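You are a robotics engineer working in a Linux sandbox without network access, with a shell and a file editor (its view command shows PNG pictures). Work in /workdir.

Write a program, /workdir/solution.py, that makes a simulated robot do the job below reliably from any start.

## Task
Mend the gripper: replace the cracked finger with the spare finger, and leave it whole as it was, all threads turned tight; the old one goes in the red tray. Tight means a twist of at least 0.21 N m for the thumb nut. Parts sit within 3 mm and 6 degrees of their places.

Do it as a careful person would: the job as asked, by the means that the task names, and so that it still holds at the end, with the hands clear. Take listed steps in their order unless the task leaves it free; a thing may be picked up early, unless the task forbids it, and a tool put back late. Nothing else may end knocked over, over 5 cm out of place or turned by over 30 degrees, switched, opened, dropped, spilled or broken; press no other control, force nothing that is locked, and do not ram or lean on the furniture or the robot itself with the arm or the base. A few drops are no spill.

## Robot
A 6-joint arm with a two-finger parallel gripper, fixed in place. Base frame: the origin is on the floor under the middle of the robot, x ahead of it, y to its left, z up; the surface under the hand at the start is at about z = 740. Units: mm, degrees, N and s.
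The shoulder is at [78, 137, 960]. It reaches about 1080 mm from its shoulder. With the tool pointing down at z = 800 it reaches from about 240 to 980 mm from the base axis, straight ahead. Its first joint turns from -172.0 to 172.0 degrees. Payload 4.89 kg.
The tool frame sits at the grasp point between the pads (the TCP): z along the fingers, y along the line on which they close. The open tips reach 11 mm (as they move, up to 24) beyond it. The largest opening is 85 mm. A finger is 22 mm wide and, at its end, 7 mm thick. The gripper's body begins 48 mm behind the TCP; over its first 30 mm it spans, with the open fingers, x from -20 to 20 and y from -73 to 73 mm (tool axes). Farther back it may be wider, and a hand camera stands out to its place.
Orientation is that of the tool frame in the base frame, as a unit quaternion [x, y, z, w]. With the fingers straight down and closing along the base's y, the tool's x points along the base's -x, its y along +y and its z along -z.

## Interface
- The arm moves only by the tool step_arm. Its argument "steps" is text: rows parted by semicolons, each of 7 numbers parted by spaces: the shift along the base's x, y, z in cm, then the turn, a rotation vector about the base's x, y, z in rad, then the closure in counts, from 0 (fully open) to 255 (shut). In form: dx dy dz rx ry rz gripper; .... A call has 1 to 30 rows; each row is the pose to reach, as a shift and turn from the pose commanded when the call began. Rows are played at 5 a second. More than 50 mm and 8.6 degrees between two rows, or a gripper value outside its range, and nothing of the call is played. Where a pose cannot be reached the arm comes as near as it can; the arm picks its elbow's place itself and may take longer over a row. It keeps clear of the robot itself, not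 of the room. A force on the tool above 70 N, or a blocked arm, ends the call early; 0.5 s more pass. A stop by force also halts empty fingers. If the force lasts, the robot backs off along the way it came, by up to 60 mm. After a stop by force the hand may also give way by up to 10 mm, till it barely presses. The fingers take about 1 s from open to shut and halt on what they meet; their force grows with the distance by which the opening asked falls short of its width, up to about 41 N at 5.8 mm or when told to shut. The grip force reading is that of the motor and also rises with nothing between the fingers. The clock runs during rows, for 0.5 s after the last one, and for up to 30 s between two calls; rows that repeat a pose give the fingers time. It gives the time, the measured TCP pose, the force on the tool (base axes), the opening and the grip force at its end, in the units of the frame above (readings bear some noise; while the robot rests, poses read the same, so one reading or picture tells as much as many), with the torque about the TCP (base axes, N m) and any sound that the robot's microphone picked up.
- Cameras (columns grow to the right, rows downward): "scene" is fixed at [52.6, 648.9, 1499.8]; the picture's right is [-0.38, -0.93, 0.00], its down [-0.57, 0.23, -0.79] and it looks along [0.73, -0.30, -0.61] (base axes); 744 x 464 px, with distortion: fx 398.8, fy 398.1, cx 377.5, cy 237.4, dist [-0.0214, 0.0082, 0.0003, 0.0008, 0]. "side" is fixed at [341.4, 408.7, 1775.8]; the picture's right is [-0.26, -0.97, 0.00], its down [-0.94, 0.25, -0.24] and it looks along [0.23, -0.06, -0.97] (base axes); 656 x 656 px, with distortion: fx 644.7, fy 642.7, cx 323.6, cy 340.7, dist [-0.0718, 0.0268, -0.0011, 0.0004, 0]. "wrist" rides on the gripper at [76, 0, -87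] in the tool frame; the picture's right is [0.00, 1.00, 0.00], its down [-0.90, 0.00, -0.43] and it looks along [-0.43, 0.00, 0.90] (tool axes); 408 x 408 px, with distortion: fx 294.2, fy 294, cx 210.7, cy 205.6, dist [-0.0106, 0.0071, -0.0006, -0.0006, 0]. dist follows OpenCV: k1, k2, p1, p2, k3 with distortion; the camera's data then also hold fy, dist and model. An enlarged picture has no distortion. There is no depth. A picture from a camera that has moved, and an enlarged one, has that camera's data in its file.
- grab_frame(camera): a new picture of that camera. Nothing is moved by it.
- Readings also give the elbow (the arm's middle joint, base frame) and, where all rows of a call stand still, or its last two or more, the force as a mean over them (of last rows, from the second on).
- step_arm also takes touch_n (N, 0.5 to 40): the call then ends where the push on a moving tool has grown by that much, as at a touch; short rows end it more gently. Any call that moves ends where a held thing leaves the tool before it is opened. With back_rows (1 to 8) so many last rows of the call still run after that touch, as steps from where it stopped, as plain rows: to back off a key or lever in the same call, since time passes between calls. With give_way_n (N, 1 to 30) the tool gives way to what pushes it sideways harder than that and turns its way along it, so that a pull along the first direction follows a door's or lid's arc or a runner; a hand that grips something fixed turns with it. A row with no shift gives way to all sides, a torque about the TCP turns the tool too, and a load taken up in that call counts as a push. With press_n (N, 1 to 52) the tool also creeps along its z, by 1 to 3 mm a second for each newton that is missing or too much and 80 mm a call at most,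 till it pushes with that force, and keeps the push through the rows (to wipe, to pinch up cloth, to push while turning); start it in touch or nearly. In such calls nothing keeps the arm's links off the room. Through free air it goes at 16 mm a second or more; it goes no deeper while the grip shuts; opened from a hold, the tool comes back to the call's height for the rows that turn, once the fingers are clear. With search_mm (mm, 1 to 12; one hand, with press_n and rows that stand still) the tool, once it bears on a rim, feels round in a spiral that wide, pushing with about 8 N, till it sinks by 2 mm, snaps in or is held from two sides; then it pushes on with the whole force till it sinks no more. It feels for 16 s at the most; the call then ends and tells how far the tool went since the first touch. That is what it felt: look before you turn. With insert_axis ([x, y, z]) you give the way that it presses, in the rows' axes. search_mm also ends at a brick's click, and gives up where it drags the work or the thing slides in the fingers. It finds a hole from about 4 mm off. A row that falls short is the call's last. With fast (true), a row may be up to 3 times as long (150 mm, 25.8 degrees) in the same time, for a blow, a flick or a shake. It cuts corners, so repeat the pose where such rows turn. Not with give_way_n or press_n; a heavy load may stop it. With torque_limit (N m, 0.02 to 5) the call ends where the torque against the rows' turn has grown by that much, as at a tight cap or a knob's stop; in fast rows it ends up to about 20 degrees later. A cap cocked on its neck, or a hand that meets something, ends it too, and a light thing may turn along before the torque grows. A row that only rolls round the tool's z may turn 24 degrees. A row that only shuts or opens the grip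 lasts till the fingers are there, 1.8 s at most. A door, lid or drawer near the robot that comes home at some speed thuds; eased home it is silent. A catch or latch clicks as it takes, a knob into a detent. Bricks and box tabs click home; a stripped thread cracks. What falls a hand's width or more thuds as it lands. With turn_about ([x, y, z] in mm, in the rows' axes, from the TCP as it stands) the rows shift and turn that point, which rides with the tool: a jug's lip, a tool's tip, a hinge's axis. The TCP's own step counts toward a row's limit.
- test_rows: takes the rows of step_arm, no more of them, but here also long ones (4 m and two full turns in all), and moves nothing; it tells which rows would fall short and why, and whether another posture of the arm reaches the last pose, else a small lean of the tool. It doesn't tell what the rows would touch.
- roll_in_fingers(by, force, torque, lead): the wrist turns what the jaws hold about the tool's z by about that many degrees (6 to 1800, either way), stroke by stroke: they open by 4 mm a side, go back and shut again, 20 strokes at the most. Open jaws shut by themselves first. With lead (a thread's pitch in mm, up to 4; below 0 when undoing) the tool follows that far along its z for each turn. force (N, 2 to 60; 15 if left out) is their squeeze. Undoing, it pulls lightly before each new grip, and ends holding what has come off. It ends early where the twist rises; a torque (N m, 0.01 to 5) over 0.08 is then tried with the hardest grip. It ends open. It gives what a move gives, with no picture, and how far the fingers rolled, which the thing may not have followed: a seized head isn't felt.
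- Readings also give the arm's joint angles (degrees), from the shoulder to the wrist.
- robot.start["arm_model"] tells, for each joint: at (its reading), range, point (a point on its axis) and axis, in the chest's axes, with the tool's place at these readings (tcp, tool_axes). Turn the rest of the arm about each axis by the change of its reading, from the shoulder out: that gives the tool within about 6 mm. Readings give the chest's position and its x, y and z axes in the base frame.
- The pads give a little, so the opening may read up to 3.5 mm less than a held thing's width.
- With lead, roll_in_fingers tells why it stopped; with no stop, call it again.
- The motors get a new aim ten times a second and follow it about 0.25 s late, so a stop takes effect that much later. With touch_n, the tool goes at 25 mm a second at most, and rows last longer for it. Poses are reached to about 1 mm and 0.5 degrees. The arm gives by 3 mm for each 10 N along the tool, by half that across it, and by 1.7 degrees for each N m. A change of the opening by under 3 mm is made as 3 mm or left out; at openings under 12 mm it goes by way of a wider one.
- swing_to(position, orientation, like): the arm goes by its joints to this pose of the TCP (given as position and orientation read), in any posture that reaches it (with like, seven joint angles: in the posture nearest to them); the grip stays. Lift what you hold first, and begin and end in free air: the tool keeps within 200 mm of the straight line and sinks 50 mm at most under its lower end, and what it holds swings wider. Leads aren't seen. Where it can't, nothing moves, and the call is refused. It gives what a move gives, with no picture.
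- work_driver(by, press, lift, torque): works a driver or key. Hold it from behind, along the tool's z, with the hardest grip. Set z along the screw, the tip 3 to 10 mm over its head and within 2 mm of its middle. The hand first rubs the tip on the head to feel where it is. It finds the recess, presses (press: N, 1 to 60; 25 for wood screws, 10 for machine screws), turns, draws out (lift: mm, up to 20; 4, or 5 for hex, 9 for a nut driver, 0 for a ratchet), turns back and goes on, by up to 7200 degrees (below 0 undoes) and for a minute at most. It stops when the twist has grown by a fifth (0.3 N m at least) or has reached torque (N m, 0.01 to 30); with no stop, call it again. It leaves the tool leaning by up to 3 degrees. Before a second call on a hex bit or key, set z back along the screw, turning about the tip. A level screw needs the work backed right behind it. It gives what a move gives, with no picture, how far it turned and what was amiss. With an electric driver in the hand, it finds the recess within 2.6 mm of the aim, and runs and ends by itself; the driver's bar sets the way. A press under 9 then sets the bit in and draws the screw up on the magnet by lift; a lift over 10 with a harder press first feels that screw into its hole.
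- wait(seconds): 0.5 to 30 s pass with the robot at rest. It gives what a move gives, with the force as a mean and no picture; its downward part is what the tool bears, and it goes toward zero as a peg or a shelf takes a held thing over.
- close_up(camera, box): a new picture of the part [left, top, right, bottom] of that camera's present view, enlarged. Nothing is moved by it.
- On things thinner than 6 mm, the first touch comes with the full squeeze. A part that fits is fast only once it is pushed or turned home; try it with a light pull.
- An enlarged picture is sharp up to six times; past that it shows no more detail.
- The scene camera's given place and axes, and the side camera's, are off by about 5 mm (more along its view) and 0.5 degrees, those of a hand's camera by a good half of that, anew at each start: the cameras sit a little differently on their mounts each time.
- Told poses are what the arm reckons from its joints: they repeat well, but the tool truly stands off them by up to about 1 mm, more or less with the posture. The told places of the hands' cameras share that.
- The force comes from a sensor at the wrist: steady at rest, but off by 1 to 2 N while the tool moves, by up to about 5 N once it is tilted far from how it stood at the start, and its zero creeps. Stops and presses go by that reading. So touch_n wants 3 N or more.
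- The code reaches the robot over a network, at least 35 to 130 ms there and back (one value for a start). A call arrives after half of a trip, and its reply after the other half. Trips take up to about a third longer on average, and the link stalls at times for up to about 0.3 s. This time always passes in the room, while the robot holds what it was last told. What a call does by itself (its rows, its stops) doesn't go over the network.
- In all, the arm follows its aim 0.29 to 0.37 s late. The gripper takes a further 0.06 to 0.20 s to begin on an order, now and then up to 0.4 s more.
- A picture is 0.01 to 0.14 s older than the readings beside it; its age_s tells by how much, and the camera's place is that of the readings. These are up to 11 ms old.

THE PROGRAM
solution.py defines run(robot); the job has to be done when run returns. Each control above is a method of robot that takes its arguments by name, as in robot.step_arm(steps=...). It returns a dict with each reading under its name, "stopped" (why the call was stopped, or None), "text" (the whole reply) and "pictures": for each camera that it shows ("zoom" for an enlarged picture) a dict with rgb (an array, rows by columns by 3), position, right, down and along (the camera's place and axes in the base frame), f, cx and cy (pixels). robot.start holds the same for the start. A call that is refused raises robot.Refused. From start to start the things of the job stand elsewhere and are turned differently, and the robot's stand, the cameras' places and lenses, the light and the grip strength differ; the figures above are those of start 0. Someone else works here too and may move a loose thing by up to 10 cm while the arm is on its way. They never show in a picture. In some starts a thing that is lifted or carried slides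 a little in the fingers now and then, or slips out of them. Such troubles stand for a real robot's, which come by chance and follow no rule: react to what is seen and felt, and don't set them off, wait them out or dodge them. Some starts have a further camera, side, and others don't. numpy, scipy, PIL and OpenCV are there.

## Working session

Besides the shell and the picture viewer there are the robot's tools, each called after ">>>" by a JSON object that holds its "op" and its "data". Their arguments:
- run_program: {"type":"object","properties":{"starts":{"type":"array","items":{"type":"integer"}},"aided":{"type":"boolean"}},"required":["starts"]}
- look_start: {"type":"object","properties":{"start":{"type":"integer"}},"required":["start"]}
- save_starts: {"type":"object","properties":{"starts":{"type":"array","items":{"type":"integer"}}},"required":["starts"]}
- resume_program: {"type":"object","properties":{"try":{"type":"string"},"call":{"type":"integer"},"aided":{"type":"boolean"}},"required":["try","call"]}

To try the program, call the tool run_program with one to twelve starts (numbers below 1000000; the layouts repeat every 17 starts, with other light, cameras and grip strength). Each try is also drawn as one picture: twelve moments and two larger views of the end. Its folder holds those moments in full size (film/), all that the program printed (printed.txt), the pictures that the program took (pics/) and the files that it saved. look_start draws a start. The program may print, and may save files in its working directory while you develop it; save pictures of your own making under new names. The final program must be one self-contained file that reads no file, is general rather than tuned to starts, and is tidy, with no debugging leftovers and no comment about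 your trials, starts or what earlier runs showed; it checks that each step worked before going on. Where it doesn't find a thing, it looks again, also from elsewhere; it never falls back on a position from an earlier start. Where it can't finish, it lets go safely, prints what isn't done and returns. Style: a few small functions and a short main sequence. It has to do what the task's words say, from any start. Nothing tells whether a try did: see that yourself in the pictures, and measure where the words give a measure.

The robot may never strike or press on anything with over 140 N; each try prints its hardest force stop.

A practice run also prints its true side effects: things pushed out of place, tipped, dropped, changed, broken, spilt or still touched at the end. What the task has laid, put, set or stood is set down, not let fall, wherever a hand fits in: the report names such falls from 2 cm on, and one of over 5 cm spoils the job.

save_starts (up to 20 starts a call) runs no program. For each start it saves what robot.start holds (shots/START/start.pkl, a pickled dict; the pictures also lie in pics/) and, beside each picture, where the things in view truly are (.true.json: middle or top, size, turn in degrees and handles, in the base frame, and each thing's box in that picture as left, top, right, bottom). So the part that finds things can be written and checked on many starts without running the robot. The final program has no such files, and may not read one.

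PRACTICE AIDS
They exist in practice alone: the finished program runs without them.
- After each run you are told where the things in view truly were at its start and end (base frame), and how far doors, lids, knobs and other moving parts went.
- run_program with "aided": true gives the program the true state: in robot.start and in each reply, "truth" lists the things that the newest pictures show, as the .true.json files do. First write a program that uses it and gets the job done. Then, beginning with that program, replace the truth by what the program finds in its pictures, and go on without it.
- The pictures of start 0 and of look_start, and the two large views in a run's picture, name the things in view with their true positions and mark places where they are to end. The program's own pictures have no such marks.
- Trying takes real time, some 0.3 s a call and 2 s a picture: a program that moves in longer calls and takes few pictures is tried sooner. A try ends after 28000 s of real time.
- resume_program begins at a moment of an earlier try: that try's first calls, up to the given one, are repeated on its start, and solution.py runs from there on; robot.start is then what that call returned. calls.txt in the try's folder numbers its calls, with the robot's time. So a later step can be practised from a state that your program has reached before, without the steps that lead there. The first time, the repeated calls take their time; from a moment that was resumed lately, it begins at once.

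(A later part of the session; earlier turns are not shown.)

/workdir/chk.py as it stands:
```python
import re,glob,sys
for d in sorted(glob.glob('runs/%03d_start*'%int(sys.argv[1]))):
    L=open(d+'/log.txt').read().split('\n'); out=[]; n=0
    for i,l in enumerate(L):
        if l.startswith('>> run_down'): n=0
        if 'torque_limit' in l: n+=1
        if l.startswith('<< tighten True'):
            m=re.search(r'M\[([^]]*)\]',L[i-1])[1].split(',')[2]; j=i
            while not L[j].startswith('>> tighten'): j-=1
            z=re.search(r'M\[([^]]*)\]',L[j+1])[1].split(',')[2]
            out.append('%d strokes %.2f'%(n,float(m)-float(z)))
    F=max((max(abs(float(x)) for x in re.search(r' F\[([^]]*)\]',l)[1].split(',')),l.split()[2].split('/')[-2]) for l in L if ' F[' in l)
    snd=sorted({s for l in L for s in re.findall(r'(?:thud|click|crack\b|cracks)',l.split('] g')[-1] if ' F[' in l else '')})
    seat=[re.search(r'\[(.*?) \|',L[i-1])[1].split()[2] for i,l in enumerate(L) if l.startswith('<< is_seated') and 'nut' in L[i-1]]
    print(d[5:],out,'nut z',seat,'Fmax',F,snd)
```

>>> {"op": "run_program", "data": {"starts": [3000,3001,3002,3003,3004,3005,3006,3007,3008,3009,3010,3011]}}

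```text
start 3000: the program ran to its end; ended at 1016 s after 378 calls; force stops 0; side effects: none; picture: runs/043_start3000/film.png
truly, at the start (base frame, mm): blue finger middle [792.0, -466.0, 820.0], turned -135.0 degrees; blue finger middle [746.0, -512.0, 820.0], turned -135.0 degrees; blue finger middle [700.0, -558.0, 820.0], turned -135.0 degrees; spare finger middle [529.0, -766.0, 772.0], turned -109.0 degrees; blue finger middle [608.0, -650.0, 820.0], turned -135.0 degrees; keeper plate middle [700.0, -558.0, 809.0], turned -135.0 degrees; thumb nut middle [826.0, -432.0, 815.0], turned -135.0 degrees; thumb nut middle [574.0, -684.0, 815.0], turned -135.0 degrees; cracked finger middle [654.0, -604.0, 820.0], turned -135.0 degrees; red tray top [847.0, -406.0, 744.0], turned 63.0 degrees
truly, at the end (base frame, mm): blue finger middle [792.0, -466.0, 820.0], turned -135.0 degrees; blue finger middle [746.0, -512.0, 820.0], turned -135.0 degrees; blue finger middle [700.0, -558.0, 820.0], turned -135.0 degrees; spare finger middle [654.0, -605.0, 820.0], turned -135.0 degrees; blue finger middle [608.0, -650.0, 820.0], turned -135.0 degrees; keeper plate middle [700.0, -559.0, 809.0], turned -135.0 degrees; thumb nut middle [826.0, -432.0, 815.0], turned -142.0 degrees; thumb nut middle [574.0, -684.0, 815.0], turned -138.0 degrees; cracked finger middle [858.0, -385.0, 772.0], turned -117.0 degrees; red tray top [847.0, -406.0, 744.0], turned 63.0 degrees; green tray middle [529.0, -766.0, 750.0], turned -109.0 degrees; leaflet middle [871.0, -719.0, 873.0], turned -141.0 degrees
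The gripper is mended.
calls 378 sim 1015.7 real 1142

start 3001: the program ran to its end; ended at 1105 s after 424 calls; force stops 0; side effects: none; picture: runs/043_start3001/film.png
truly, at the start (base frame, mm): blue finger middle [740.0, 480.0, 820.0], turned -90.0 degrees; blue finger middle [740.0, 415.0, 820.0], turned -90.0 degrees; blue finger middle [740.0, 350.0, 820.0], turned -90.0 degrees; spare finger middle [632.0, 45.0, 772.0], turned -84.0 degrees; blue finger middle [740.0, 220.0, 820.0], turned -90.0 degrees; keeper plate middle [740.0, 350.0, 809.0], turned -90.0 degrees; thumb nut middle [740.0, 528.0, 815.0], turned -90.0 degrees; thumb nut middle [740.0, 172.0, 815.0], turned -90.0 degrees; cracked finger middle [740.0, 285.0, 820.0], turned -90.0 degrees; red tray top [752.0, 564.0, 744.0], turned 124.0 degrees
truly, at the end (base frame, mm): blue finger middle [740.0, 480.0, 820.0], turned -90.0 degrees; blue finger middle [740.0, 415.0, 820.0], turned -90.0 degrees; blue finger middle [740.0, 350.0, 820.0], turned -90.0 degrees; spare finger middle [740.0, 285.0, 820.0], turned -90.0 degrees; blue finger middle [740.0, 220.0, 820.0], turned -90.0 degrees; keeper plate middle [740.0, 351.0, 809.0], turned -90.0 degrees; thumb nut middle [740.0, 528.0, 815.0], turned -94.0 degrees; thumb nut middle [740.0, 172.0, 815.0], turned -12.0 degrees; cracked finger middle [750.0, 580.0, 772.0], turned 94.0 degrees; red tray top [752.0, 564.0, 744.0], turned 124.0 degrees; green tray middle [632.0, 45.0, 750.0], turned -84.0 degrees; leaflet middle [1020.0, 329.0, 873.0], turned -90.0 degrees
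Setback: the right thumb nut could not be gripped.
The gripper is mended.
calls 424 sim 1104.6 real 1266

start 3002: the program ran to its end; ended at 1034 s after 375 calls; force stops 0; side effects: none; picture: runs/043_start3002/film.png
truly, at the start (base frame, mm): blue finger middle [690.0, 430.0, 820.0], turned -90.0 degrees; blue finger middle [690.0, 365.0, 820.0], turned -90.0 degrees; blue finger middle [690.0, 300.0, 820.0], turned -90.0 degrees; spare finger middle [665.0, 7.0, 772.0], turned -126.0 degrees; blue finger middle [690.0, 170.0, 820.0], turned -90.0 degrees; keeper plate middle [690.0, 300.0, 809.0], turned -90.0 degrees; thumb nut middle [690.0, 478.0, 815.0], turned -90.0 degrees; thumb nut middle [690.0, 122.0, 815.0], turned -90.0 degrees; cracked finger middle [690.0, 235.0, 820.0], turned -90.0 degrees; red tray top [678.0, 525.0, 744.0], turned 37.0 degrees; green tray middle [665.0, 7.0, 750.0], turned -126.0 degrees
truly, at the end (base frame, mm): blue finger middle [690.0, 430.0, 820.0], turned -90.0 degrees; blue finger middle [690.0, 365.0, 820.0], turned -90.0 degrees; blue finger middle [690.0, 300.0, 820.0], turned -90.0 degrees; spare finger middle [690.0, 235.0, 820.0], turned -90.0 degrees; blue finger middle [690.0, 170.0, 820.0], turned -90.0 degrees; keeper plate middle [690.0, 300.0, 809.0], turned -90.0 degrees; thumb nut middle [690.0, 478.0, 815.0], turned -90.0 degrees; thumb nut middle [690.0, 122.0, 815.0], turned -94.0 degrees; cracked finger middle [674.0, 531.0, 772.0], turned 97.0 degrees; red tray top [678.0, 525.0, 744.0], turned 37.0 degrees; green tray middle [665.0, 7.0, 750.0], turned -126.0 degrees; leaflet middle [898.0, 239.0, 873.0], turned -84.0 degrees
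The gripper is mended.
calls 375 sim 1034.0 real 1187

start 3003: the program ran to its end; ended at 1102 s after 411 calls; force stops 0; side effects: none; picture: runs/043_start3003/film.png
truly, at the start (base frame, mm): blue finger middle [640.0, 380.0, 820.0], turned -90.0 degrees; blue finger middle [640.0, 315.0, 820.0], turned -90.0 degrees; blue finger middle [640.0, 250.0, 820.0], turned -90.0 degrees; spare finger middle [770.0, -58.0, 772.0], turned -61.0 degrees; blue finger middle [640.0, 120.0, 820.0], turned -90.0 degrees; keeper plate middle [640.0, 250.0, 809.0], turned -90.0 degrees; thumb nut middle [640.0, 428.0, 815.0], turned -90.0 degrees; thumb nut middle [640.0, 72.0, 815.0], turned -90.0 degrees; cracked finger middle [640.0, 185.0, 820.0], turned -90.0 degrees; red tray top [602.0, 467.0, 744.0], turned 67.0 degrees; leaflet middle [858.0, 322.0, 873.0], turned -91.0 degrees; red tray middle [602.0, 467.0, 750.0], turned 67.0 degrees
truly, at the end (base frame, mm): blue finger middle [640.0, 380.0, 820.0], turned -90.0 degrees; blue finger middle [640.0, 315.0, 820.0], turned -90.0 degrees; blue finger middle [640.0, 250.0, 820.0], turned -90.0 degrees; spare finger middle [640.0, 185.0, 820.0], turned -90.0 degrees; blue finger middle [640.0, 120.0, 820.0], turned -90.0 degrees; keeper plate middle [640.0, 251.0, 809.0], turned -90.0 degrees; thumb nut middle [640.0, 428.0, 815.0], turned -94.0 degrees; thumb nut middle [640.0, 72.0, 815.0], turned -94.0 degrees; cracked finger middle [587.0, 473.0, 772.0], turned -24.0 degrees; red tray top [602.0, 467.0, 744.0], turned 67.0 degrees; green tray middle [770.0, -58.0, 750.0], turned -61.0 degrees; leaflet middle [858.0, 322.0, 873.0], turned -91.0 degrees
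Setback: the keeper plate slipped out of the fingers.
The gripper is mended.
calls 411 sim 1102.1 real 1236

start 3004: the program ran to its end; ended at 1108 s after 405 calls; force stops 0; side effects: none; picture: runs/043_start3004/film.png
truly, at the start (base frame, mm): blue finger middle [740.0, 480.0, 820.0], turned -90.0 degrees; blue finger middle [740.0, 415.0, 820.0], turned -90.0 degrees; blue finger middle [740.0, 350.0, 820.0], turned -90.0 degrees; spare finger middle [675.0, 125.0, 772.0], turned -52.0 degrees; blue finger middle [740.0, 220.0, 820.0], turned -90.0 degrees; keeper plate middle [740.0, 350.0, 809.0], turned -90.0 degrees; thumb nut middle [740.0, 528.0, 815.0], turned -90.0 degrees; thumb nut middle [740.0, 172.0, 815.0], turned -90.0 degrees; cracked finger middle [740.0, 285.0, 820.0], turned -90.0 degrees; red tray top [663.0, 571.0, 744.0], turned 88.0 degrees; green tray middle [675.0, 125.0, 750.0], turned -52.0 degrees
truly, at the end (base frame, mm): blue finger middle [740.0, 480.0, 820.0], turned -90.0 degrees; blue finger middle [740.0, 415.0, 820.0], turned -90.0 degrees; blue finger middle [740.0, 350.0, 820.0], turned -90.0 degrees; spare finger middle [740.0, 285.0, 820.0], turned -90.0 degrees; blue finger middle [740.0, 220.0, 820.0], turned -90.0 degrees; keeper plate middle [740.0, 351.0, 809.0], turned -90.0 degrees; thumb nut middle [740.0, 528.0, 815.0], turned -94.0 degrees; thumb nut middle [740.0, 172.0, 815.0], turned -90.0 degrees; cracked finger middle [663.0, 570.0, 772.0], turned -92.0 degrees; red tray top [663.0, 571.0, 744.0], turned 88.0 degrees; green tray middle [675.0, 125.0, 750.0], turned -52.0 degrees; leaflet middle [998.0, 336.0, 873.0], turned -89.0 degrees
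Setback: the left thumb nut could not be gripped.
The gripper is mended.
calls 405 sim 1107.8 real 1270

start 3005: the program ran to its end; ended at 1034 s after 376 calls; force stops 0; side effects: none; picture: runs/043_start3005/film.png
truly, at the start (base frame, mm): blue finger middle [380.0, -640.0, 820.0], turned 180.0 degrees; blue finger middle [315.0, -640.0, 820.0], turned 180.0 degrees; blue finger middle [250.0, -640.0, 820.0], turned 180.0 degrees; spare finger middle [47.0, -515.0, 772.0], turned -149.0 degrees; blue finger middle [120.0, -640.0, 820.0], turned 180.0 degrees; keeper plate middle [250.0, -640.0, 809.0], turned 180.0 degrees; thumb nut middle [428.0, -640.0, 815.0], turned 180.0 degrees; thumb nut middle [72.0, -640.0, 815.0], turned 180.0 degrees; cracked finger middle [185.0, -640.0, 820.0], turned 180.0 degrees; red tray top [464.0, -625.0, 744.0], turned 144.0 degrees
truly, at the end (base frame, mm): blue finger middle [380.0, -640.0, 820.0], turned 180.0 degrees; blue finger middle [315.0, -640.0, 820.0], turned 180.0 degrees; blue finger middle [250.0, -640.0, 820.0], turned 180.0 degrees; spare finger middle [185.0, -640.0, 820.0], turned -180.0 degrees; blue finger middle [120.0, -640.0, 820.0], turned 180.0 degrees; keeper plate middle [251.0, -640.0, 809.0], turned -180.0 degrees; thumb nut middle [428.0, -640.0, 815.0], turned 176.0 degrees; thumb nut middle [72.0, -640.0, 815.0], turned 176.0 degrees; cracked finger middle [487.0, -632.0, 772.0], turned -7.0 degrees; red tray top [464.0, -625.0, 744.0], turned 144.0 degrees; green tray middle [47.0, -515.0, 750.0], turned -149.0 degrees; leaflet middle [225.0, -916.0, 873.0], turned -170.0 degrees
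The gripper is mended.
calls 376 sim 1034.1 real 1192

start 3006: the program ran to its end; ended at 1208 s after 457 calls; force stops 0; side effects: none; picture: runs/043_start3006/film.png
truly, at the start (base frame, mm): blue finger middle [640.0, 380.0, 820.0], turned -90.0 degrees; blue finger middle [640.0, 315.0, 820.0], turned -90.0 degrees; blue finger middle [640.0, 250.0, 820.0], turned -90.0 degrees; spare finger middle [696.0, -46.0, 772.0], turned -83.0 degrees; blue finger middle [640.0, 120.0, 820.0], turned -90.0 degrees; keeper plate middle [640.0, 250.0, 809.0], turned -90.0 degrees; thumb nut middle [640.0, 428.0, 815.0], turned -90.0 degrees; thumb nut middle [640.0, 72.0, 815.0], turned -90.0 degrees; cracked finger middle [640.0, 185.0, 820.0], turned -90.0 degrees; red tray top [682.0, 509.0, 744.0], turned -20.0 degrees; green tray middle [696.0, -46.0, 750.0], turned -83.0 degrees
truly, at the end (base frame, mm): blue finger middle [640.0, 380.0, 820.0], turned -90.0 degrees; blue finger middle [640.0, 315.0, 820.0], turned -90.0 degrees; blue finger middle [640.0, 250.0, 820.0], turned -90.0 degrees; spare finger middle [640.0, 185.0, 820.0], turned -90.0 degrees; blue finger middle [640.0, 120.0, 820.0], turned -90.0 degrees; keeper plate middle [641.0, 250.0, 809.0], turned -90.0 degrees; thumb nut middle [640.0, 428.0, 815.0], turned -94.0 degrees; thumb nut middle [640.0, 72.0, 815.0], turned -90.0 degrees; cracked finger middle [682.0, 510.0, 772.0], turned -80.0 degrees; red tray top [682.0, 509.0, 744.0], turned -20.0 degrees; green tray middle [696.0, -46.0, 750.0], turned -83.0 degrees; leaflet middle [928.0, 227.0, 873.0], turned -101.0 degrees
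Setback: the keeper plate did not get to its place.
The gripper is mended.
calls 457 sim 1207.7 real 1354

start 3007: the program ran to its end; ended at 1022 s after 377 calls; force stops 0; side effects: none; picture: runs/043_start3007/film.png
truly, at the start (base frame, mm): blue finger middle [640.0, 430.0, 820.0], turned -90.0 degrees; blue finger middle [640.0, 365.0, 820.0], turned -90.0 degrees; blue finger middle [640.0, 300.0, 820.0], turned -90.0 degrees; spare finger middle [525.0, 65.0, 772.0], turned -88.0 degrees; blue finger middle [640.0, 170.0, 820.0], turned -90.0 degrees; keeper plate middle [640.0, 300.0, 809.0], turned -90.0 degrees; thumb nut middle [640.0, 478.0, 815.0], turned -90.0 degrees; thumb nut middle [640.0, 122.0, 815.0], turned -90.0 degrees; cracked finger middle [640.0, 235.0, 820.0], turned -90.0 degrees
truly, at the end (base frame, mm): blue finger middle [640.0, 430.0, 820.0], turned -90.0 degrees; blue finger middle [640.0, 365.0, 820.0], turned -90.0 degrees; blue finger middle [640.0, 300.0, 820.0], turned -90.0 degrees; spare finger middle [640.0, 235.0, 820.0], turned -90.0 degrees; blue finger middle [640.0, 170.0, 820.0], turned -90.0 degrees; keeper plate middle [641.0, 301.0, 809.0], turned -90.0 degrees; thumb nut middle [640.0, 478.0, 815.0], turned -97.0 degrees; thumb nut middle [640.0, 122.0, 815.0], turned -94.0 degrees; cracked finger middle [693.0, 497.0, 772.0], turned -179.0 degrees; red tray top [674.0, 495.0, 744.0], turned 31.0 degrees; green tray middle [525.0, 65.0, 750.0], turned -88.0 degrees; leaflet middle [931.0, 297.0, 873.0], turned -87.0 degrees; red tray middle [674.0, 495.0, 750.0], turned 31.0 degrees
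The gripper is mended.
calls 377 sim 1022.3 real 1170

start 3008: the program ran to its end; ended at 1016 s after 372 calls; force stops 0; side effects: none; picture: runs/043_start3008/film.png
truly, at the start (base frame, mm): blue finger middle [640.0, 430.0, 820.0], turned -90.0 degrees; blue finger middle [640.0, 365.0, 820.0], turned -90.0 degrees; blue finger middle [640.0, 300.0, 820.0], turned -90.0 degrees; spare finger middle [542.0, 35.0, 772.0], turned -116.0 degrees; blue finger middle [640.0, 170.0, 820.0], turned -90.0 degrees; keeper plate middle [640.0, 300.0, 809.0], turned -90.0 degrees; thumb nut middle [640.0, 478.0, 815.0], turned -90.0 degrees; thumb nut middle [640.0, 122.0, 815.0], turned -90.0 degrees; cracked finger middle [640.0, 235.0, 820.0], turned -90.0 degrees; red tray top [714.0, 520.0, 744.0], turned -96.0 degrees
truly, at the end (base frame, mm): blue finger middle [640.0, 430.0, 820.0], turned -90.0 degrees; blue finger middle [640.0, 365.0, 820.0], turned -90.0 degrees; blue finger middle [640.0, 300.0, 820.0], turned -90.0 degrees; spare finger middle [640.0, 235.0, 820.0], turned -90.0 degrees; blue finger middle [640.0, 170.0, 820.0], turned -90.0 degrees; keeper plate middle [641.0, 300.0, 809.0], turned -90.0 degrees; thumb nut middle [640.0, 478.0, 815.0], turned -83.0 degrees; thumb nut middle [640.0, 122.0, 815.0], turned -91.0 degrees; cracked finger middle [699.0, 521.0, 772.0], turned -95.0 degrees; red tray top [714.0, 520.0, 744.0], turned -96.0 degrees; green tray middle [542.0, 35.0, 750.0], turned -116.0 degrees; leaflet middle [915.0, 269.0, 873.0], turned -85.0 degrees
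The gripper is mended.
calls 372 sim 1015.5 real 1181

start 3009: the program ran to its end; ended at 1164 s after 415 calls; force stops 0; side effects: none; picture: runs/043_start3009/film.png
truly, at the start (base frame, mm): blue finger middle [640.0, 480.0, 820.0], turned -90.0 degrees; blue finger middle [640.0, 415.0, 820.0], turned -90.0 degrees; blue finger middle [640.0, 350.0, 820.0], turned -90.0 degrees; spare finger middle [589.0, 42.0, 772.0], turned -125.0 degrees; blue finger middle [640.0, 220.0, 820.0], turned -90.0 degrees; keeper plate middle [640.0, 350.0, 809.0], turned -90.0 degrees; thumb nut middle [640.0, 528.0, 815.0], turned -90.0 degrees; thumb nut middle [640.0, 172.0, 815.0], turned -90.0 degrees; cracked finger middle [640.0, 285.0, 820.0], turned -90.0 degrees; red tray top [636.0, 627.0, 744.0], turned -152.0 degrees; green tray middle [589.0, 42.0, 750.0], turned -125.0 degrees
truly, at the end (base frame, mm): blue finger middle [640.0, 480.0, 820.0], turned -90.0 degrees; blue finger middle [640.0, 415.0, 820.0], turned -90.0 degrees; blue finger middle [640.0, 350.0, 820.0], turned -90.0 degrees; spare finger middle [640.0, 285.0, 820.0], turned -90.0 degrees; blue finger middle [640.0, 220.0, 820.0], turned -90.0 degrees; keeper plate middle [640.0, 350.0, 809.0], turned -90.0 degrees; thumb nut middle [640.0, 528.0, 815.0], turned -93.0 degrees; thumb nut middle [640.0, 172.0, 815.0], turned -90.0 degrees; cracked finger middle [637.0, 628.0, 772.0], turned -93.0 degrees; red tray top [636.0, 627.0, 744.0], turned -152.0 degrees; green tray middle [589.0, 42.0, 750.0], turned -125.0 degrees; leaflet middle [831.0, 328.0, 873.0], turned -90.0 degrees
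Setback: the left thumb nut could not be gripped.
The gripper is mended.
calls 415 sim 1163.6 real 1309

start 3010: the program ran to its end; ended at 1141 s after 429 calls; force stops 0; side effects: none; picture: runs/043_start3010/film.png
truly, at the start (base frame, mm): blue finger middle [740.0, 80.0, 820.0], turned -90.0 degrees; blue finger middle [740.0, 15.0, 820.0], turned -90.0 degrees; blue finger middle [740.0, -50.0, 820.0], turned -90.0 degrees; spare finger middle [781.0, -385.0, 772.0], turned -78.0 degrees; blue finger middle [740.0, -180.0, 820.0], turned -90.0 degrees; keeper plate middle [740.0, -50.0, 809.0], turned -90.0 degrees; thumb nut middle [740.0, 128.0, 815.0], turned -90.0 degrees; thumb nut middle [740.0, -228.0, 815.0], turned -90.0 degrees; cracked finger middle [740.0, -115.0, 820.0], turned -90.0 degrees; red tray top [716.0, 159.0, 744.0], turned 146.0 degrees
truly, at the end (base frame, mm): blue finger middle [740.0, 80.0, 820.0], turned -90.0 degrees; blue finger middle [740.0, 15.0, 820.0], turned -90.0 degrees; blue finger middle [740.0, -50.0, 820.0], turned -90.0 degrees; spare finger middle [740.0, -115.0, 820.0], turned -90.0 degrees; blue finger middle [740.0, -180.0, 820.0], turned -90.0 degrees; keeper plate middle [741.0, -51.0, 809.0], turned -90.0 degrees; thumb nut middle [740.0, 128.0, 815.0], turned -94.0 degrees; thumb nut middle [740.0, -228.0, 815.0], turned -94.0 degrees; cracked finger middle [700.0, 178.0, 772.0], turned -34.0 degrees; red tray top [716.0, 159.0, 744.0], turned 146.0 degrees; green tray middle [781.0, -385.0, 750.0], turned -78.0 degrees; leaflet middle [930.0, -60.0, 873.0], turned -87.0 degrees
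Setback: the spare finger does not sit in its place.
The gripper is mended.
calls 429 sim 1141.3 real 1300

start 3011: the program ran to its end; ended at 1017 s after 376 calls; force stops 0; side effects: none; picture: runs/043_start3011/film.png
truly, at the start (base frame, mm): blue finger middle [640.0, 430.0, 820.0], turned -90.0 degrees; blue finger middle [640.0, 365.0, 820.0], turned -90.0 degrees; blue finger middle [640.0, 300.0, 820.0], turned -90.0 degrees; spare finger middle [538.0, 41.0, 772.0], turned -111.0 degrees; blue finger middle [640.0, 170.0, 820.0], turned -90.0 degrees; keeper plate middle [640.0, 300.0, 809.0], turned -90.0 degrees; thumb nut middle [640.0, 478.0, 815.0], turned -90.0 degrees; thumb nut middle [640.0, 122.0, 815.0], turned -90.0 degrees; cracked finger middle [640.0, 235.0, 820.0], turned -90.0 degrees; red tray top [672.0, 547.0, 744.0], turned -106.0 degrees
truly, at the end (base frame, mm): blue finger middle [640.0, 430.0, 820.0], turned -90.0 degrees; blue finger middle [640.0, 365.0, 820.0], turned -90.0 degrees; blue finger middle [640.0, 300.0, 820.0], turned -90.0 degrees; spare finger middle [640.0, 235.0, 820.0], turned -90.0 degrees; blue finger middle [640.0, 170.0, 820.0], turned -90.0 degrees; keeper plate middle [640.0, 299.0, 809.0], turned -90.0 degrees; thumb nut middle [640.0, 478.0, 815.0], turned -94.0 degrees; thumb nut middle [640.0, 122.0, 815.0], turned -94.0 degrees; cracked finger middle [671.0, 547.0, 772.0], turned -76.0 degrees; red tray top [672.0, 547.0, 744.0], turned -106.0 degrees; green tray middle [538.0, 41.0, 750.0], turned -111.0 degrees; leaflet middle [908.0, 313.0, 873.0], turned -80.0 degrees
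The gripper is mended.
calls 376 sim 1016.9 real 1194
```

```bash
cd /workdir && python chk.py 43; grep -n -B26 -A1 '!! Setback' runs/043_start3010/log.txt | cut -c1-215 | grep -v 'look_round/travel\|close_up'; grep -n -A70 '!! Setback' runs/043_start3010/log.txt | grep '>>\|<<\|fit' | cut -c1-200
```

```text
043_start3000 ['19 strokes 0.63', '19 strokes 0.58'] nut z ['66.03', '65.95'] Fmax (8.6, 'unscrew') []
043_start3001 ['19 strokes 0.49', '19 strokes 0.52'] nut z ['65.80', '65.76'] Fmax (11.1, 'unscrew') []
043_start3002 ['19 strokes 0.42', '19 strokes 0.45'] nut z ['66.20', '66.14'] Fmax (9.3, 'unscrew') []
043_start3003 ['19 strokes 0.46', '19 strokes 0.50'] nut z ['66.04', '66.30'] Fmax (10.1, 'unscrew') []
043_start3004 ['19 strokes 0.44', '19 strokes 0.40'] nut z ['65.92', '65.67'] Fmax (11.4, 'unscrew') []
043_start3005 ['19 strokes 0.56', '19 strokes 0.51'] nut z ['65.77', '65.77'] Fmax (8.9, 'unscrew') []
043_start3006 ['19 strokes 0.42', '19 strokes 0.43'] nut z ['65.68', '65.69'] Fmax (11.3, 'unscrew') []
043_start3007 ['19 strokes 0.56', '19 strokes 0.46'] nut z ['66.11', '65.91'] Fmax (9.6, 'unscrew') []
043_start3008 ['19 strokes 0.40', '19 strokes 0.40'] nut z ['65.90', '65.85'] Fmax (9.3, 'unscrew') []
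043_start3009 ['19 strokes 0.55', '19 strokes 0.44'] nut z ['66.08', '65.89'] Fmax (11.8, 'unscrew') []
043_start3010 ['19 strokes 0.47', '19 strokes 0.48'] nut z ['65.80', '65.67'] Fmax (9.8, 'unscrew') []
043_start3011 ['19 strokes 0.47', '19 strokes 0.47'] nut z ['66.15', '65.75'] Fmax (11.2, 'unscrew') []
229->> lower ['[66.20 0.00 52.00 | yaw 0.00 zx 0.00 zy 0.00]', ''] real 628
230-167 t532 lower/align/move r2  [72.09 -0.35 144.90 | yaw 0.34 zx 0.32 zy -0.16] F[0.6, -0.8, -0.3] M[0.13, 0.1, -0.01] w14.0 g28  
231-168 t533 lower/align/move r2  [71.79 -0.05 146.00 | yaw -0.15 zx -0.24 zy 0.08] F[0.8, 0.5, -0.9] M[-0.06, 0.13, 0.0] w14.0 g28  
232-169 t536 insert/lower/move r13 {'touch_n': 9} [71.99 0.15 127.50 | yaw -0.15 zx -0.24 zy 0.08] F[1.2, -0.7, 0.5] M[0.0, 0.12, 0.02] w14.0 g28 STOP stopped in row 11: the force on the tool changed by as much as w
233-<< lower 6.5598272693248845
234-170 t538 insert/carry/move r3  [70.39 -0.15 158.40 | yaw -0.15 zx 0.57 zy 0.08] F[0.8, 0.5, -0.7] M[-0.06, 0.12, -0.01] w14.0 g28  
235->> slide_of [] real 635
237-    fit spare finger [59.30 0.03 75.54 | yaw -0.14 zx 0.88 zy -0.22] tilt 1 agree [0.57] (2.6s) 
238-<< slide_of [ 4.55  0.   14.02]
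239->> lower ['[63.80 0.00 52.00 | yaw 0.00 zx 0.00 zy 0.00]', ''] real 639
240-172 t540 lower/align/move r2  [74.09 0.35 159.50 | yaw 0.50 zx -0.24 zy -0.08] F[0.6, 0.0, -1.2] M[0.01, 0.1, 0.0] w14.0 g28  
241-173 t541 lower/align/move r2  [74.09 0.35 159.50 | yaw -0.07 zx -0.24 zy -0.08] F[0.7, 0.1, -0.8] M[0.0, 0.11, -0.01] w14.0 g28  
242-174 t544 insert/lower/move r13 {'touch_n': 9} [73.69 -0.05 127.60 | yaw -0.07 zx -0.24 zy -0.08] F[0.6, 0.3, 2.0] M[-0.04, 0.1, 0.0] w14.0 g28  
243-<< lower -7.364967837917334
244-175 t547 put_on/release/move r6  [74.09 0.05 172.40 | yaw -0.15 zx -0.16 zy 0.32] F[0.5, 0.6, -0.8] M[-0.09, 0.07, 0.0] w30.0 g0  
245->> is_seated ['spare finger'] real 646
253-    fit spare finger None tilt -1 agree [0.2  0.2  0.36] (1.2s) 
254-<< is_seated False
255:!! Setback: the spare finger does not sit in its place.
256->> find_parking [] real 657
256->> find_parking [] real 657
265-<< find_parking None
267->> put_on ['spare finger'] real 672
268->> search ['spare finger', ''] real 672
284-    fit spare finger [91.56 -0.33 61.80 | yaw 179.37 zx -0.10 zy -0.09] tilt 0 agree [0.75 0.82 0.86] (14.3s) 
285-<< search [91.56 -0.33 61.80 | yaw 179.37 zx -0.10 zy -0.09]
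287->> grasp ['spare finger', '[91.56 -0.33 61.80 | yaw -0.63 zx -0.10 zy -0.09]', '[91.49 -0.39 99.80 | yaw 179.37 zx 0.10 zy 0.09]', ''] real 748
294-<< grasp [0.00 -0.00 38.00 | yaw 0.00 zx 0.00 zy 0.00]
296->> slide_of [] real 768
298-    fit spare finger [66.11 0.81 89.27 | yaw -0.35 zx -0.23 zy 0.08] tilt 0 agree [0.81] (4.8s) 
299-<< slide_of [-0. -0.  0.]
300->> lower ['[65.00 0.00 52.00 | yaw 0.00 zx 0.00 zy 0.00]', ''] real 774
304-<< lower -0.10000000000002274
306->> is_seated ['spare finger'] real 782
314-    fit spare finger [65.04 0.24 51.68 | yaw 0.02 zx 0.09 zy -0.11] tilt 0 agree [0.8  0.82 0.93] (0.5s) 
315-<< is_seated True
316-<< put_on None
317->> refit ['keeper plate'] real 793
318->> is_seated ['finger no. 1'] real 793
```

```bash
cd /workdir && for s in 3003 3006; do grep -n -B5 '!! Setback' runs/043_start$s/log.txt | cut -c1-215;  grep -n -A110 '!! Setback' runs/043_start$s/log.txt | grep '>>\|<<' | cut -c1-170 | head -16; done
```

```text
140-113 t394 set_down/carry/move r26  [-0.14 -259.71 51.60 | yaw 179.83 zx 0.08 zy 0.24] F[0.6, 0.6, -2.2] M[-0.07, 0.09, 0.01] w48.0 g31  
141->> lower ['[0.00 -260.00 0.00 | yaw 180.00 zx 0.00 zy 0.00]', ''] real 455
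142-114 t396 lower/align/move r2  [-0.54 -259.91 52.40 | yaw 179.83 zx 0.08 zy 0.24] F[0.4, 0.2, -2.6] M[-0.03, 0.06, 0.01] w48.0 g32  
143-115 t397 lower/align/move r2  [0.16 -259.81 52.20 | yaw 179.83 zx 0.16 zy -0.32] F[0.3, 0.5, -2.3] M[-0.08, 0.06, 0.01] w48.0 g32  
144-116 t399 set_down/lower/move r15 {'touch_n': 5} [-0.04 -259.91 36.30 | yaw 179.83 zx 0.24 zy -0.24] F[-0.4, 0.1, 1.2] M[-0.03, -0.01, 0.01] w37.9 g0 STOP stopped in row 8: the held thing left the tool; the comma
145:!! Setback: the keeper plate slipped out of the fingers.
146->> find_parking [] real 459
155-<< find_parking None
157->> take_off ['keeper plate'] real 471
158->> search ['keeper plate', ''] real 471
175-<< search [0.89 -260.00 -0.22 | yaw 179.81 zx -0.04 zy 0.26]
177->> grasp ['keeper plate', '[0.89 -260.00 -0.22 | yaw 179.81 zx -0.04 zy 0.26]', '[0.88 -259.92 23.84 | yaw -0.19 zx 0.04 zy -0.26]', ''] real 530
184-<< grasp [-0.00 -0.03 24.07 | yaw -0.00 zx -0.00 zy -0.00]
185->> slide_of [] real 545
188-<< slide_of [ 0. -0. -0.]
190->> lower ['[0.00 -260.00 0.00 | yaw 180.00 zx 0.00 zy 0.00]', ''] real 552
194-<< lower -0.3664045205328641
196-<< take_off None
197->> discard ['cracked finger'] real 559
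198->> is_in_tray ['cracked finger'] real 559
199->> find_tray [] real 559
208-<< find_tray [-216.52 -38.21 0.00 | yaw 156.80 zx 0.00 zy 0.00]
300->> slide_of [] real 740
301-217 grab_frame slide_of/close_look/look
302-    fit keeper plate [1.11 -260.79 -0.44 | yaw 179.95 zx -0.03 zy 0.24] tilt 0 agree [0.9] (5.8s) 
303-<< slide_of [-0. -0. -0.]
304-218 t647 insert/carry/move r24  [1.78 -178.55 57.00 | yaw -179.99 zx 0.08 zy 0.41] F[1.7, -1.3, -0.5] M[0.19, 0.23, -0.02] w38.1 g0 STOP stopped in row 8: the held thing left the tool; the commanded pose is now 
305:!! Setback: the keeper plate did not get to its place.
306->> find_parking [] real 768
315-<< find_parking None
317->> refit ['keeper plate'] real 783
318->> take_off ['keeper plate'] real 783
319->> search ['keeper plate', ''] real 783
336-<< search [1.88 -229.17 -0.90 | yaw 179.94 zx -0.05 zy 0.87]
338->> grasp ['keeper plate', '[1.88 -229.17 -0.90 | yaw 179.94 zx -0.05 zy 0.87]', '[1.86 -228.89 23.24 | yaw -0.06 zx 0.05 zy -0.87]', ''] real 826
345-<< grasp [-0.01 -0.09 24.14 | yaw -0.00 zx 0.00 zy 0.00]
346->> slide_of [] real 840
349-<< slide_of [ 0. -0.  0.]
351->> lower ['[0.00 -260.00 0.00 | yaw 180.00 zx 0.00 zy 0.00]', ''] real 848
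355-<< lower 0.35665126942991776
357-<< take_off None
358->> is_seated ['finger no. 1'] real 856
367-<< is_seated True
368->> is_seated ['finger no. 2'] real 867
```

```bash
cd /workdir && sed -n 196,245p runs/043_start3010/log.txt | cut -c1-240; ls runs/043_start3010/x_1[5-7]*.png
```

```text
149 close_up locate/close_look/look
    fit cracked finger [-228.29 -39.76 4.02 | yaw 56.17 zx 0.00 zy 0.00] tilt 0 agree [0.88] (1.8s) 
<< is_in_tray True
<< discard None
>> put_on ['spare finger'] real 583
150 t489 fetch/locate/move r1  [-228.80 -40.92 111.60 | yaw 56.40 zx -0.01 zy 0.36] F[-0.2, -0.1, 0.3] M[0.0, -0.02, 0.02] w27.2 g0  
151 t496 locate/travel/move r28  [335.08 40.20 111.60 | yaw 12.03 zx 0.11 zy -0.23] F[0.1, -0.2, 0.2] M[0.02, 0.02, 0.01] w27.2 g0  
152 close_up locate/close_look/look
    fit spare finger [335.02 40.62 3.91 | yaw -168.17 zx -0.04 zy -0.08] tilt 0 agree [0.9] (1.5s) 
>> grasp ['spare finger', '[335.02 40.62 3.91 | yaw 11.83 zx -0.04 zy -0.08]', '[335.00 40.56 41.91 | yaw -168.17 zx 0.04 zy 0.08]', ''] real 591
153 t497 fetch/grasp/move r1  [335.08 40.20 111.80 | yaw 12.03 zx 0.11 zy -0.23] F[0.2, -0.5, 0.2] M[0.07, 0.04, 0.0] w27.2 g0  
154 t499 grasp/travel/move r6  [335.08 40.30 149.50 | yaw 12.03 zx 0.11 zy -0.23] F[0.8, -0.1, -0.4] M[0.01, 0.12, 0.01] w27.2 g0  
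155 t500 grasp/align/move r2  [334.98 40.40 150.40 | yaw 12.03 zx 0.11 zy -0.23] F[0.5, -0.4, -0.4] M[0.05, 0.09, 0.01] w27.2 g0  
156 t501 grasp/align/move r2  [334.98 40.70 149.40 | yaw 11.46 zx -0.25 zy 0.06] F[0.8, 0.4, -0.6] M[-0.05, 0.12, 0.0] w27.2 g0  
157 t506 fetch/grasp/move r19 {'touch_n': 8} [334.98 40.70 42.50 | yaw 11.46 zx -0.25 zy 0.06] F[0.7, 0.3, 0.1] M[-0.05, 0.11, 0.01] w27.2 g0  
158 t508 fetch/grasp/move r2  [335.08 40.80 41.50 | yaw 11.46 zx -0.25 zy 0.06] F[1.3, 0.8, 0.5] M[-0.11, 0.2, 0.02] w14.0 g28  
<< grasp [0.00 0.00 38.00 | yaw -0.00 zx -0.00 zy 0.00]
159 t520 insert/carry/move r30  [72.00 -69.95 87.30 | yaw 0.42 zx -0.16 zy 0.16] F[0.7, -0.5, -0.9] M[0.07, 0.11, 0.0] w14.0 g28  
160 t522 insert/carry/move r7  [64.79 -0.06 128.10 | yaw -0.15 zx -0.24 zy 0.24] F[1.1, 0.1, -0.4] M[-0.07, 0.21, -0.02] w14.0 g28  
>> slide_of [] real 617
161 close_up slide_of/close_look/look
    fit spare finger [59.31 0.02 72.82 | yaw -0.20 zx -0.20 zy 0.52] tilt 1 agree [0.58] (1.2s) 
<< slide_of [ 5.72  0.   17.25]
>> lower ['[65.00 0.00 52.00 | yaw 0.00 zx 0.00 zy 0.00]', ''] real 619
162 t525 lower/align/move r2  [70.39 -0.25 128.30 | yaw -0.15 zx 0.32 zy -0.16] F[1.3, 0.5, 1.1] M[-0.03, 0.15, 0.0] w14.0 g28  
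163 t526 lower/align/move r2  [70.79 0.55 128.00 | yaw -0.07 zx -0.32 zy 0.16] F[-0.2, 0.9, 1.8] M[-0.16, 0.07, -0.01] w14.0 g28  
164 t527 insert/lower/move r12 {'touch_n': 9} [70.59 0.55 127.50 | yaw -0.07 zx -0.24 zy 0.08] F[0.7, 0.2, 0.5] M[-0.09, 0.03, 0.01] w14.0 g28 STOP stopped in row 4: the force on the tool changed by as much as was asked; the commanded pose 
<< lower 20.246489448227976
165 t529 insert/carry/move r4  [70.99 0.05 145.10 | yaw -0.07 zx -0.24 zy 0.08] F[0.7, -0.5, -0.9] M[0.08, 0.12, -0.02] w14.0 g28  
>> slide_of [] real 625
166 close_up slide_of/close_look/look
    fit spare finger [65.84 -0.22 76.14 | yaw -0.10 zx -0.22 zy 0.03] tilt 0 agree [0.52] (1.4s) 
<< slide_of [-0.   -0.   13.69]
>> lower ['[66.20 0.00 52.00 | yaw 0.00 zx 0.00 zy 0.00]', ''] real 628
167 t532 lower/align/move r2  [72.09 -0.35 144.90 | yaw 0.34 zx 0.32 zy -0.16] F[0.6, -0.8, -0.3] M[0.13, 0.1, -0.01] w14.0 g28  
168 t533 lower/align/move r2  [71.79 -0.05 146.00 | yaw -0.15 zx -0.24 zy 0.08] F[0.8, 0.5, -0.9] M[-0.06, 0.13, 0.0] w14.0 g28  
169 t536 insert/lower/move r13 {'touch_n': 9} [71.99 0.15 127.50 | yaw -0.15 zx -0.24 zy 0.08] F[1.2, -0.7, 0.5] M[0.0, 0.12, 0.02] w14.0 g28 STOP stopped in row 11: the force on the tool changed by as much as was asked; the commanded pose 
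<< lower 6.5598272693248845
170 t538 insert/carry/move r3  [70.39 -0.15 158.40 | yaw -0.15 zx 0.57 zy 0.08] F[0.8, 0.5, -0.7] M[-0.06, 0.12, -0.01] w14.0 g28  
>> slide_of [] real 635
171 close_up slide_of/close_look/look
    fit spare finger [59.30 0.03 75.54 | yaw -0.14 zx 0.88 zy -0.22] tilt 1 agree [0.57] (2.6s) 
<< slide_of [ 4.55  0.   14.02]
>> lower ['[63.80 0.00 52.00 | yaw 0.00 zx 0.00 zy 0.00]', ''] real 639
172 t540 lower/align/move r2  [74.09 0.35 159.50 | yaw 0.50 zx -0.24 zy -0.08] F[0.6, 0.0, -1.2] M[0.01, 0.1, 0.0] w14.0 g28  
173 t541 lower/align/move r2  [74.09 0.35 159.50 | yaw -0.07 zx -0.24 zy -0.08] F[0.7, 0.1, -0.8] M[0.0, 0.11, -0.01] w14.0 g28  
174 t544 insert/lower/move r13 {'touch_n': 9} [73.69 -0.05 127.60 | yaw -0.07 zx -0.24 zy -0.08] F[0.6, 0.3, 2.0] M[-0.04, 0.1, 0.0] w14.0 g28  
<< lower -7.364967837917334
175 t547 put_on/release/move r6  [74.09 0.05 172.40 | yaw -0.15 zx -0.16 zy 0.32] F[0.5, 0.6, -0.8] M[-0.09, 0.07, 0.0] w30.0 g0  
>> is_seated ['spare finger'] real 646
runs/043_start3010/x_152.png
runs/043_start3010/x_161.png
runs/043_start3010/x_166.png
runs/043_start3010/x_171.png
runs/043_start3010/x_178.png
```

```bash
cd /workdir && cat e8.py | head -30; python - <<'EOF'
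import cv2,numpy as np
ims=[cv2.resize(cv2.imread(f'/workdir/runs/043_start3010/x_{n}.png'),(500,500)) for n in (161,166,171,178)]
cv2.imwrite('/workdir/v/a.png',np.vstack([np.hstack(ims[:2]),np.hstack(ims[2:])]))
EOF
```

```text
from off import *
# usage: e8.py size cols run:first:count ...   views after the given call, with the fit drawn
size,cols=int(sys.argv[1]),int(sys.argv[2]); ims=[]
for a in sys.argv[3:]:
    r,s,spec=a.split(':'); L=load(r+':'+s)
    for one in spec.split(','):
        first,count=map(int,(one+'+1').split('+')[:2])
        for n in [k for k in L if k>=first][:count]:
            v=L[n]; f=fit_of(L,n); V=view(v,part=f and part_of(f['part']))
            ims.append(draw(V,f and PARTS[f['part']],f and f['pose'],'%s:%d%s'%(s,n,' FAIL' if f and f['pose'] is None else ''),size))
sheet(ims,cols)
```

View /workdir/v/a.png

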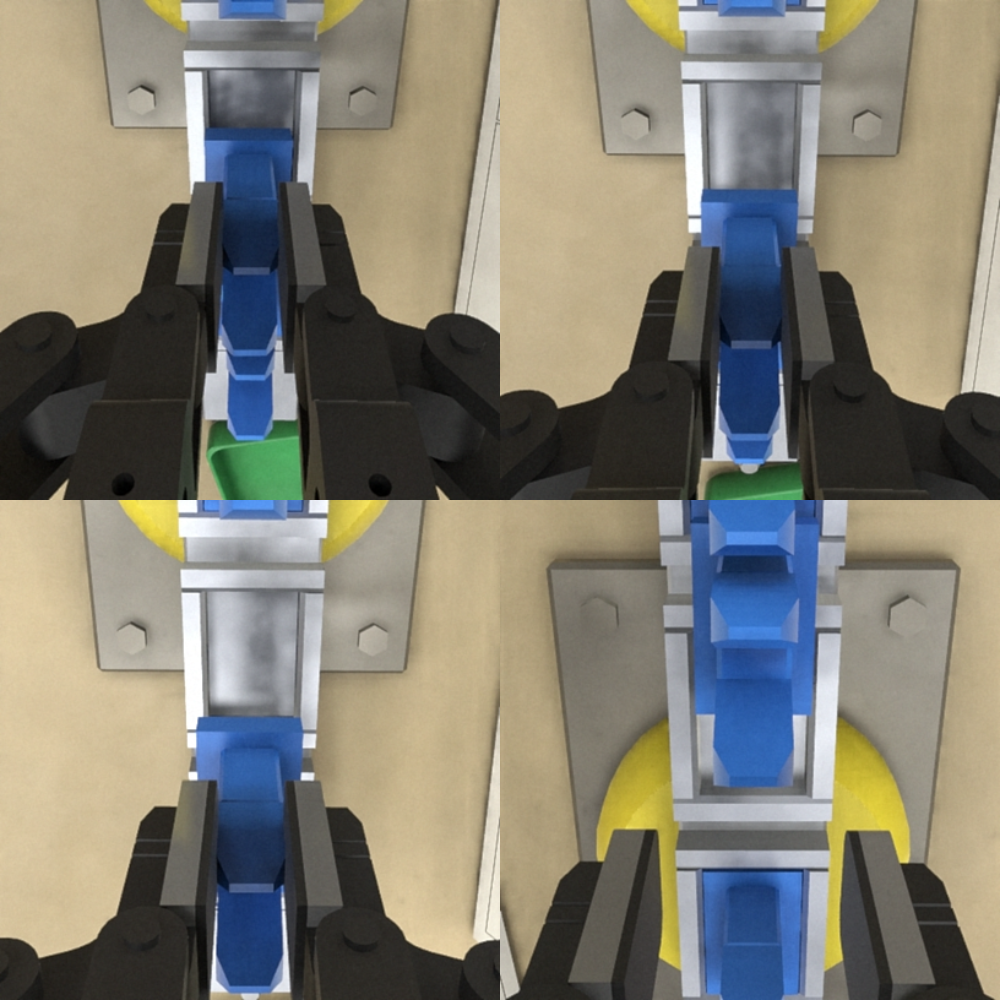

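```bash
cd /workdir && cat off.py; for f in runs/0{29,35,36,37,38,41,42,43}_start*/log.txt; do grep -H -B1 -A7 '<< slide_of' $f | grep -v 'move r\|close_up' | awk -v f=$f '/fit /{fit=$0} /<< slide_of/{s=$0} /<< lower/{ if (s !~ /\[ *-?0\. +-?0\. +-?0\.\]/) {sub(/.*fit /,"",fit); sub(/.*slide_of/,"",s); sub(/.*lower/,"",$0); print f, s, "short", substr($0,1,6), substr(fit,1,12), substr(fit,index(fit,"agree"),13)} }'; done | cut -c6-
```

```text
from core import *
import pickle,sys,time,glob
np.set_printoptions(precision=2,suppress=True,linewidth=200)
PARTS={p.name:p for p in (*NUTS,PLATE,SPARE,CRACKED,RED_TRAY,GREEN_TRAY,*STAND)}
def part_of(n): return PARTS.get(n,SPARE._replace(name=n))
def pp(T): return 'None' if T is None else '[%.2f %.2f %.2f | yaw %.2f zx %.2f zy %.2f]' % (*T[:3, 3], yaw_of(T), np.degrees(np.arcsin(T[0, 2])), np.degrees(np.arcsin(T[1, 2])))
def rundir(r): return glob.glob('runs/%03d_start%s'%(int(str(r).split(':')[0]),(str(r)+':*').split(':')[1]))[0]
def load(r):
    d=rundir(r); L={v['n']:v for v in pickle.load(open(d+'/views.pkl','rb'))}
    for v in L.values(): v['dir']=d
    if 'gain' not in v:
        V=view([v for v in L.values() if 'find_parking' in v['who']][1]); front = GRID[V.shows(GRID) & (GRID[..., 1] < LANE)]
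        gain=TABLE_COLOUR/np.median(V.colours(V.pixels(front[None, ::7]))[0], axis=0)
        for v in L.values(): v['gain']=gain
    return L
def view(v,mount=None,origin=None,part=None):
    pic=dict(v['pic'],rgb=cv2.imread(v['dir']+'/x_%03d.png'%v['n'])[:,:,::-1].copy())
    o=v['origin'] if origin is None else origin
    tool=inv(o)@v['origin']@v['tool']; B=Body(hand_shape(v['width']).planes[:-1]).placed(tool)
    A=Body()
    if part:
        P={part_of(n):q for n,q in {'rail':np.eye(4),'hub':np.eye(4),'foot':np.eye(4),**v['places']}.items() if n!=part.name}
        B=sum((p.shape.placed(q) for p,q in P.items()),B+LEAFLET); A=sum((p.shape.placed(q) for p,q in P.items() if p.tone is part.tone),A)
    V=View(pic,tool@(v['mount'] if mount is None else mount),v.get('gain',1),B,A); V.rgb=pic['rgb']; V.tool=tool; return V
def fit_of(L,n):
    ks=list(L); i=ks.index(n)
    for j in range(3):
        if i+j<len(ks):
            for f in L[ks[i+j]].get('fits',[]):
                if f['views']>j: return f
def views_of(L,n,f):
    ks=list(L); i=ks.index(n); return [view(L[k],part=part_of(f['part'])) for k in ks[i+1-f['views']:i+1]]
def truth_of(v,part,near):
    out=[]
    for t in v['truth'] or []:
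        if t['name'] in part.name or (part is SPARE and 'spare' in t['name']):
            c=apply(inv(v['origin']),t['centre']); out.append((norm(c-near),c,t['tilt'],wrap(t['yaw']-yaw_of(v['origin']))))
    return min(out,key=lambda o:o[0]) if out else None
def draw(V,part,pose,label='',size=612):
    k=size/V.rgb.shape[0]; im=cv2.resize(V.rgb[:,:,::-1],(size,size),interpolation=cv2.INTER_CUBIC)
    if pose is not None:
        pts,found,_,ok=V.match(part.shape,part.tone,pose,3,True)
        for u in V.pixels(apply(pose,pts)): cv2.circle(im,tuple((((u+.5)*k-.5)*8).astype(int)),8,(0,0,255),-1,cv2.LINE_AA,3)
    cv2.putText(im,label,(5,18),0,0.55,(0,255,255),2); return im
def sheet(ims,cols,path='v/a.png'):
    ims=list(ims)
    while len(ims)%cols: ims.append(ims[0]*0)
    cv2.imwrite(path,np.vstack([np.hstack(ims[i:i+cols]) for i in range(0,len(ims),cols)]))
if __name__=='__main__':
    L=load(sys.argv[1]); size=int(sys.argv[2]); cols=int(sys.argv[3]); ims=[]
    for n in ([int(a) for a in sys.argv[4:]] or L):
        v=L[n]; f=fit_of(L,n); V=view(v,part=f and part_of(f['part']))
        ims.append(draw(V,f and PARTS[f['part']],f and (f['pose'] if f['pose'] is not None else f['guesses'][0]),'%d %s%s'%(n,v['who'].split('/')[-3],' FAIL' if f and f['pose'] is None else ''),size))
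    sheet(ims,cols)
035_start122/log.txt  [-0.  -0.   5.1] short  0.240 keeper plate agree [0.92] 
035_start123/log.txt  [-0.   -0.    4.01] short  -3.00 spare finger agree [0.74] 
035_start123/log.txt  [-0.   -0.    1.88] short  -1.64 left thumb n agree [0.89] 
035_start124/log.txt  [-0.   -0.    2.93] short  -0.33 cracked fing agree [0.76] 
035_start125/log.txt  [-0.   -0.    1.57] short  -1.66 spare finger agree [0.75] 
036_start126/log.txt  [ 0.  -0.  15.3] short  4.804 cracked fing agree [0.48] 
036_start126/log.txt  [0.   0.   6.56] short  -1.25 cracked fing agree [0.81] 
036_start128/log.txt  [-0.    0.    2.75] short  3.748 spare finger agree [0.74] 
036_start128/log.txt  [-0.   -0.    7.01] short  0.134 keeper plate agree [0.9] (
036_start128/log.txt  [-0.    0.    1.72] short  -1.38 right thumb  agree [0.91] 
036_start131/log.txt  [-0.   -0.    1.63] short  -0.75 right thumb  agree [0.89] 
036_start135/log.txt  [-0.    0.   -1.52] short  -1.45 keeper plate agree [0.92] 
037_start139/log.txt  [-0.    0.    4.87] short  -0.16 cracked fing agree [0.89] 
037_start146/log.txt  [-0.    0.    1.58] short  -1.07 cracked fing agree [0.87] 
038_start42150/log.txt  [-0.   -0.    1.66] short  0.040 cracked fing agree [0.85] 
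038_start42150/log.txt  [-0.   -0.   17.88] short  7.418 spare finger agree [0.81] 
038_start75153/log.txt  [ 0.    0.   18.85] short  -0.24 cracked fing agree [0.8] (
038_start86154/log.txt  [-0.   -0.    6.49] short  -0.54 keeper plate agree [0.89] 
038_start97155/log.txt  [-0.   -0.    5.29] short  -1.09 spare finger agree [0.81] 
041_start200/log.txt  [-0.   -0.    1.59] short  -0.38 cracked fing agree [0.79] 
041_start204/log.txt  [-0.   -0.    1.66] short  -1.21 keeper plate agree [0.79] 
041_start206/log.txt  [-0.   -0.    3.75] short  -0.25 spare finger agree [0.84] 
041_start208/log.txt  [0.   0.   5.58] short  -0.47 spare finger agree [0.74] 
041_start211/log.txt  [-0.  -0.   1.7] short  -1.66 left thumb n agree [0.88] 
042_start213/log.txt  [-0.    0.    6.12] short  -0.71 spare finger agree [0.8] (
042_start213/log.txt  [ 0.   -0.    4.54] short  -0.49 keeper plate agree [0.86] 
042_start216/log.txt  [-0.   -0.    1.61] short  -0.31 spare finger agree [0.84] 
042_start217/log.txt  [-0.    0.    1.54] short  -0.64 cracked fing agree [0.82] 
042_start217/log.txt  [-0.    0.    1.59] short  -1.73 left thumb n agree [0.89] 
042_start218/log.txt  [-0.    0.    3.45] short  -0.04 cracked fing agree [0.87] 
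042_start219/log.txt  [0.   0.   5.22] short  -0.21 spare finger agree [0.83] 
042_start221/log.txt  [-0.   -0.    5.76] short  -0.45 spare finger agree [0.79] 
042_start221/log.txt  [-0.   -0.    4.01] short  -0.36 keeper plate agree [0.85] 
042_start222/log.txt  [-0.   -0.    4.87] short  19.66 keeper plate agree [0.92] 
042_start223/log.txt  [-0.   -0.    1.57] short  -0.97 spare finger agree [0.81] 
043_start3001/log.txt  [-0.   -0.    1.94] short  5.162 cracked fing agree [0.86] 
043_start3001/log.txt  [-0.   -0.    5.69] short  -0.62 cracked fing agree [0.87] 
043_start3001/log.txt  [-0.    0.    2.19] short  5.743 left thumb n agree [0.92] 
043_start3005/log.txt  [-0.   -0.   17.33] short  -0.22 cracked fing agree [0.89] 
043_start3006/log.txt  [-0. -0. 18.] short  -0.79 cracked fing agree [0.88] 
043_start3008/log.txt  [-0.   0.   1.7] short  -0.80 cracked fing agree [0.84] 
043_start3010/log.txt  [ 5.72  0.   17.25] short  20.24 spare finger agree [0.58] 
043_start3010/log.txt  [-0.   -0.   13.69] short  6.559 spare finger agree [0.52] 
043_start3010/log.txt  [ 4.55  0.   14.02] short  -7.36 spare finger agree [0.57] 
043_start3010/log.txt  [-0.   -0.    1.74] short  -0.79 keeper plate agree [0.9] (
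043_start3011/log.txt  [-0.   -0.    5.46] short  -0.06 cracked fing agree [0.86] 
043_start3011/log.txt  [-0.   -0.    1.71] short  -1.98 right thumb  agree [0.97] 
```

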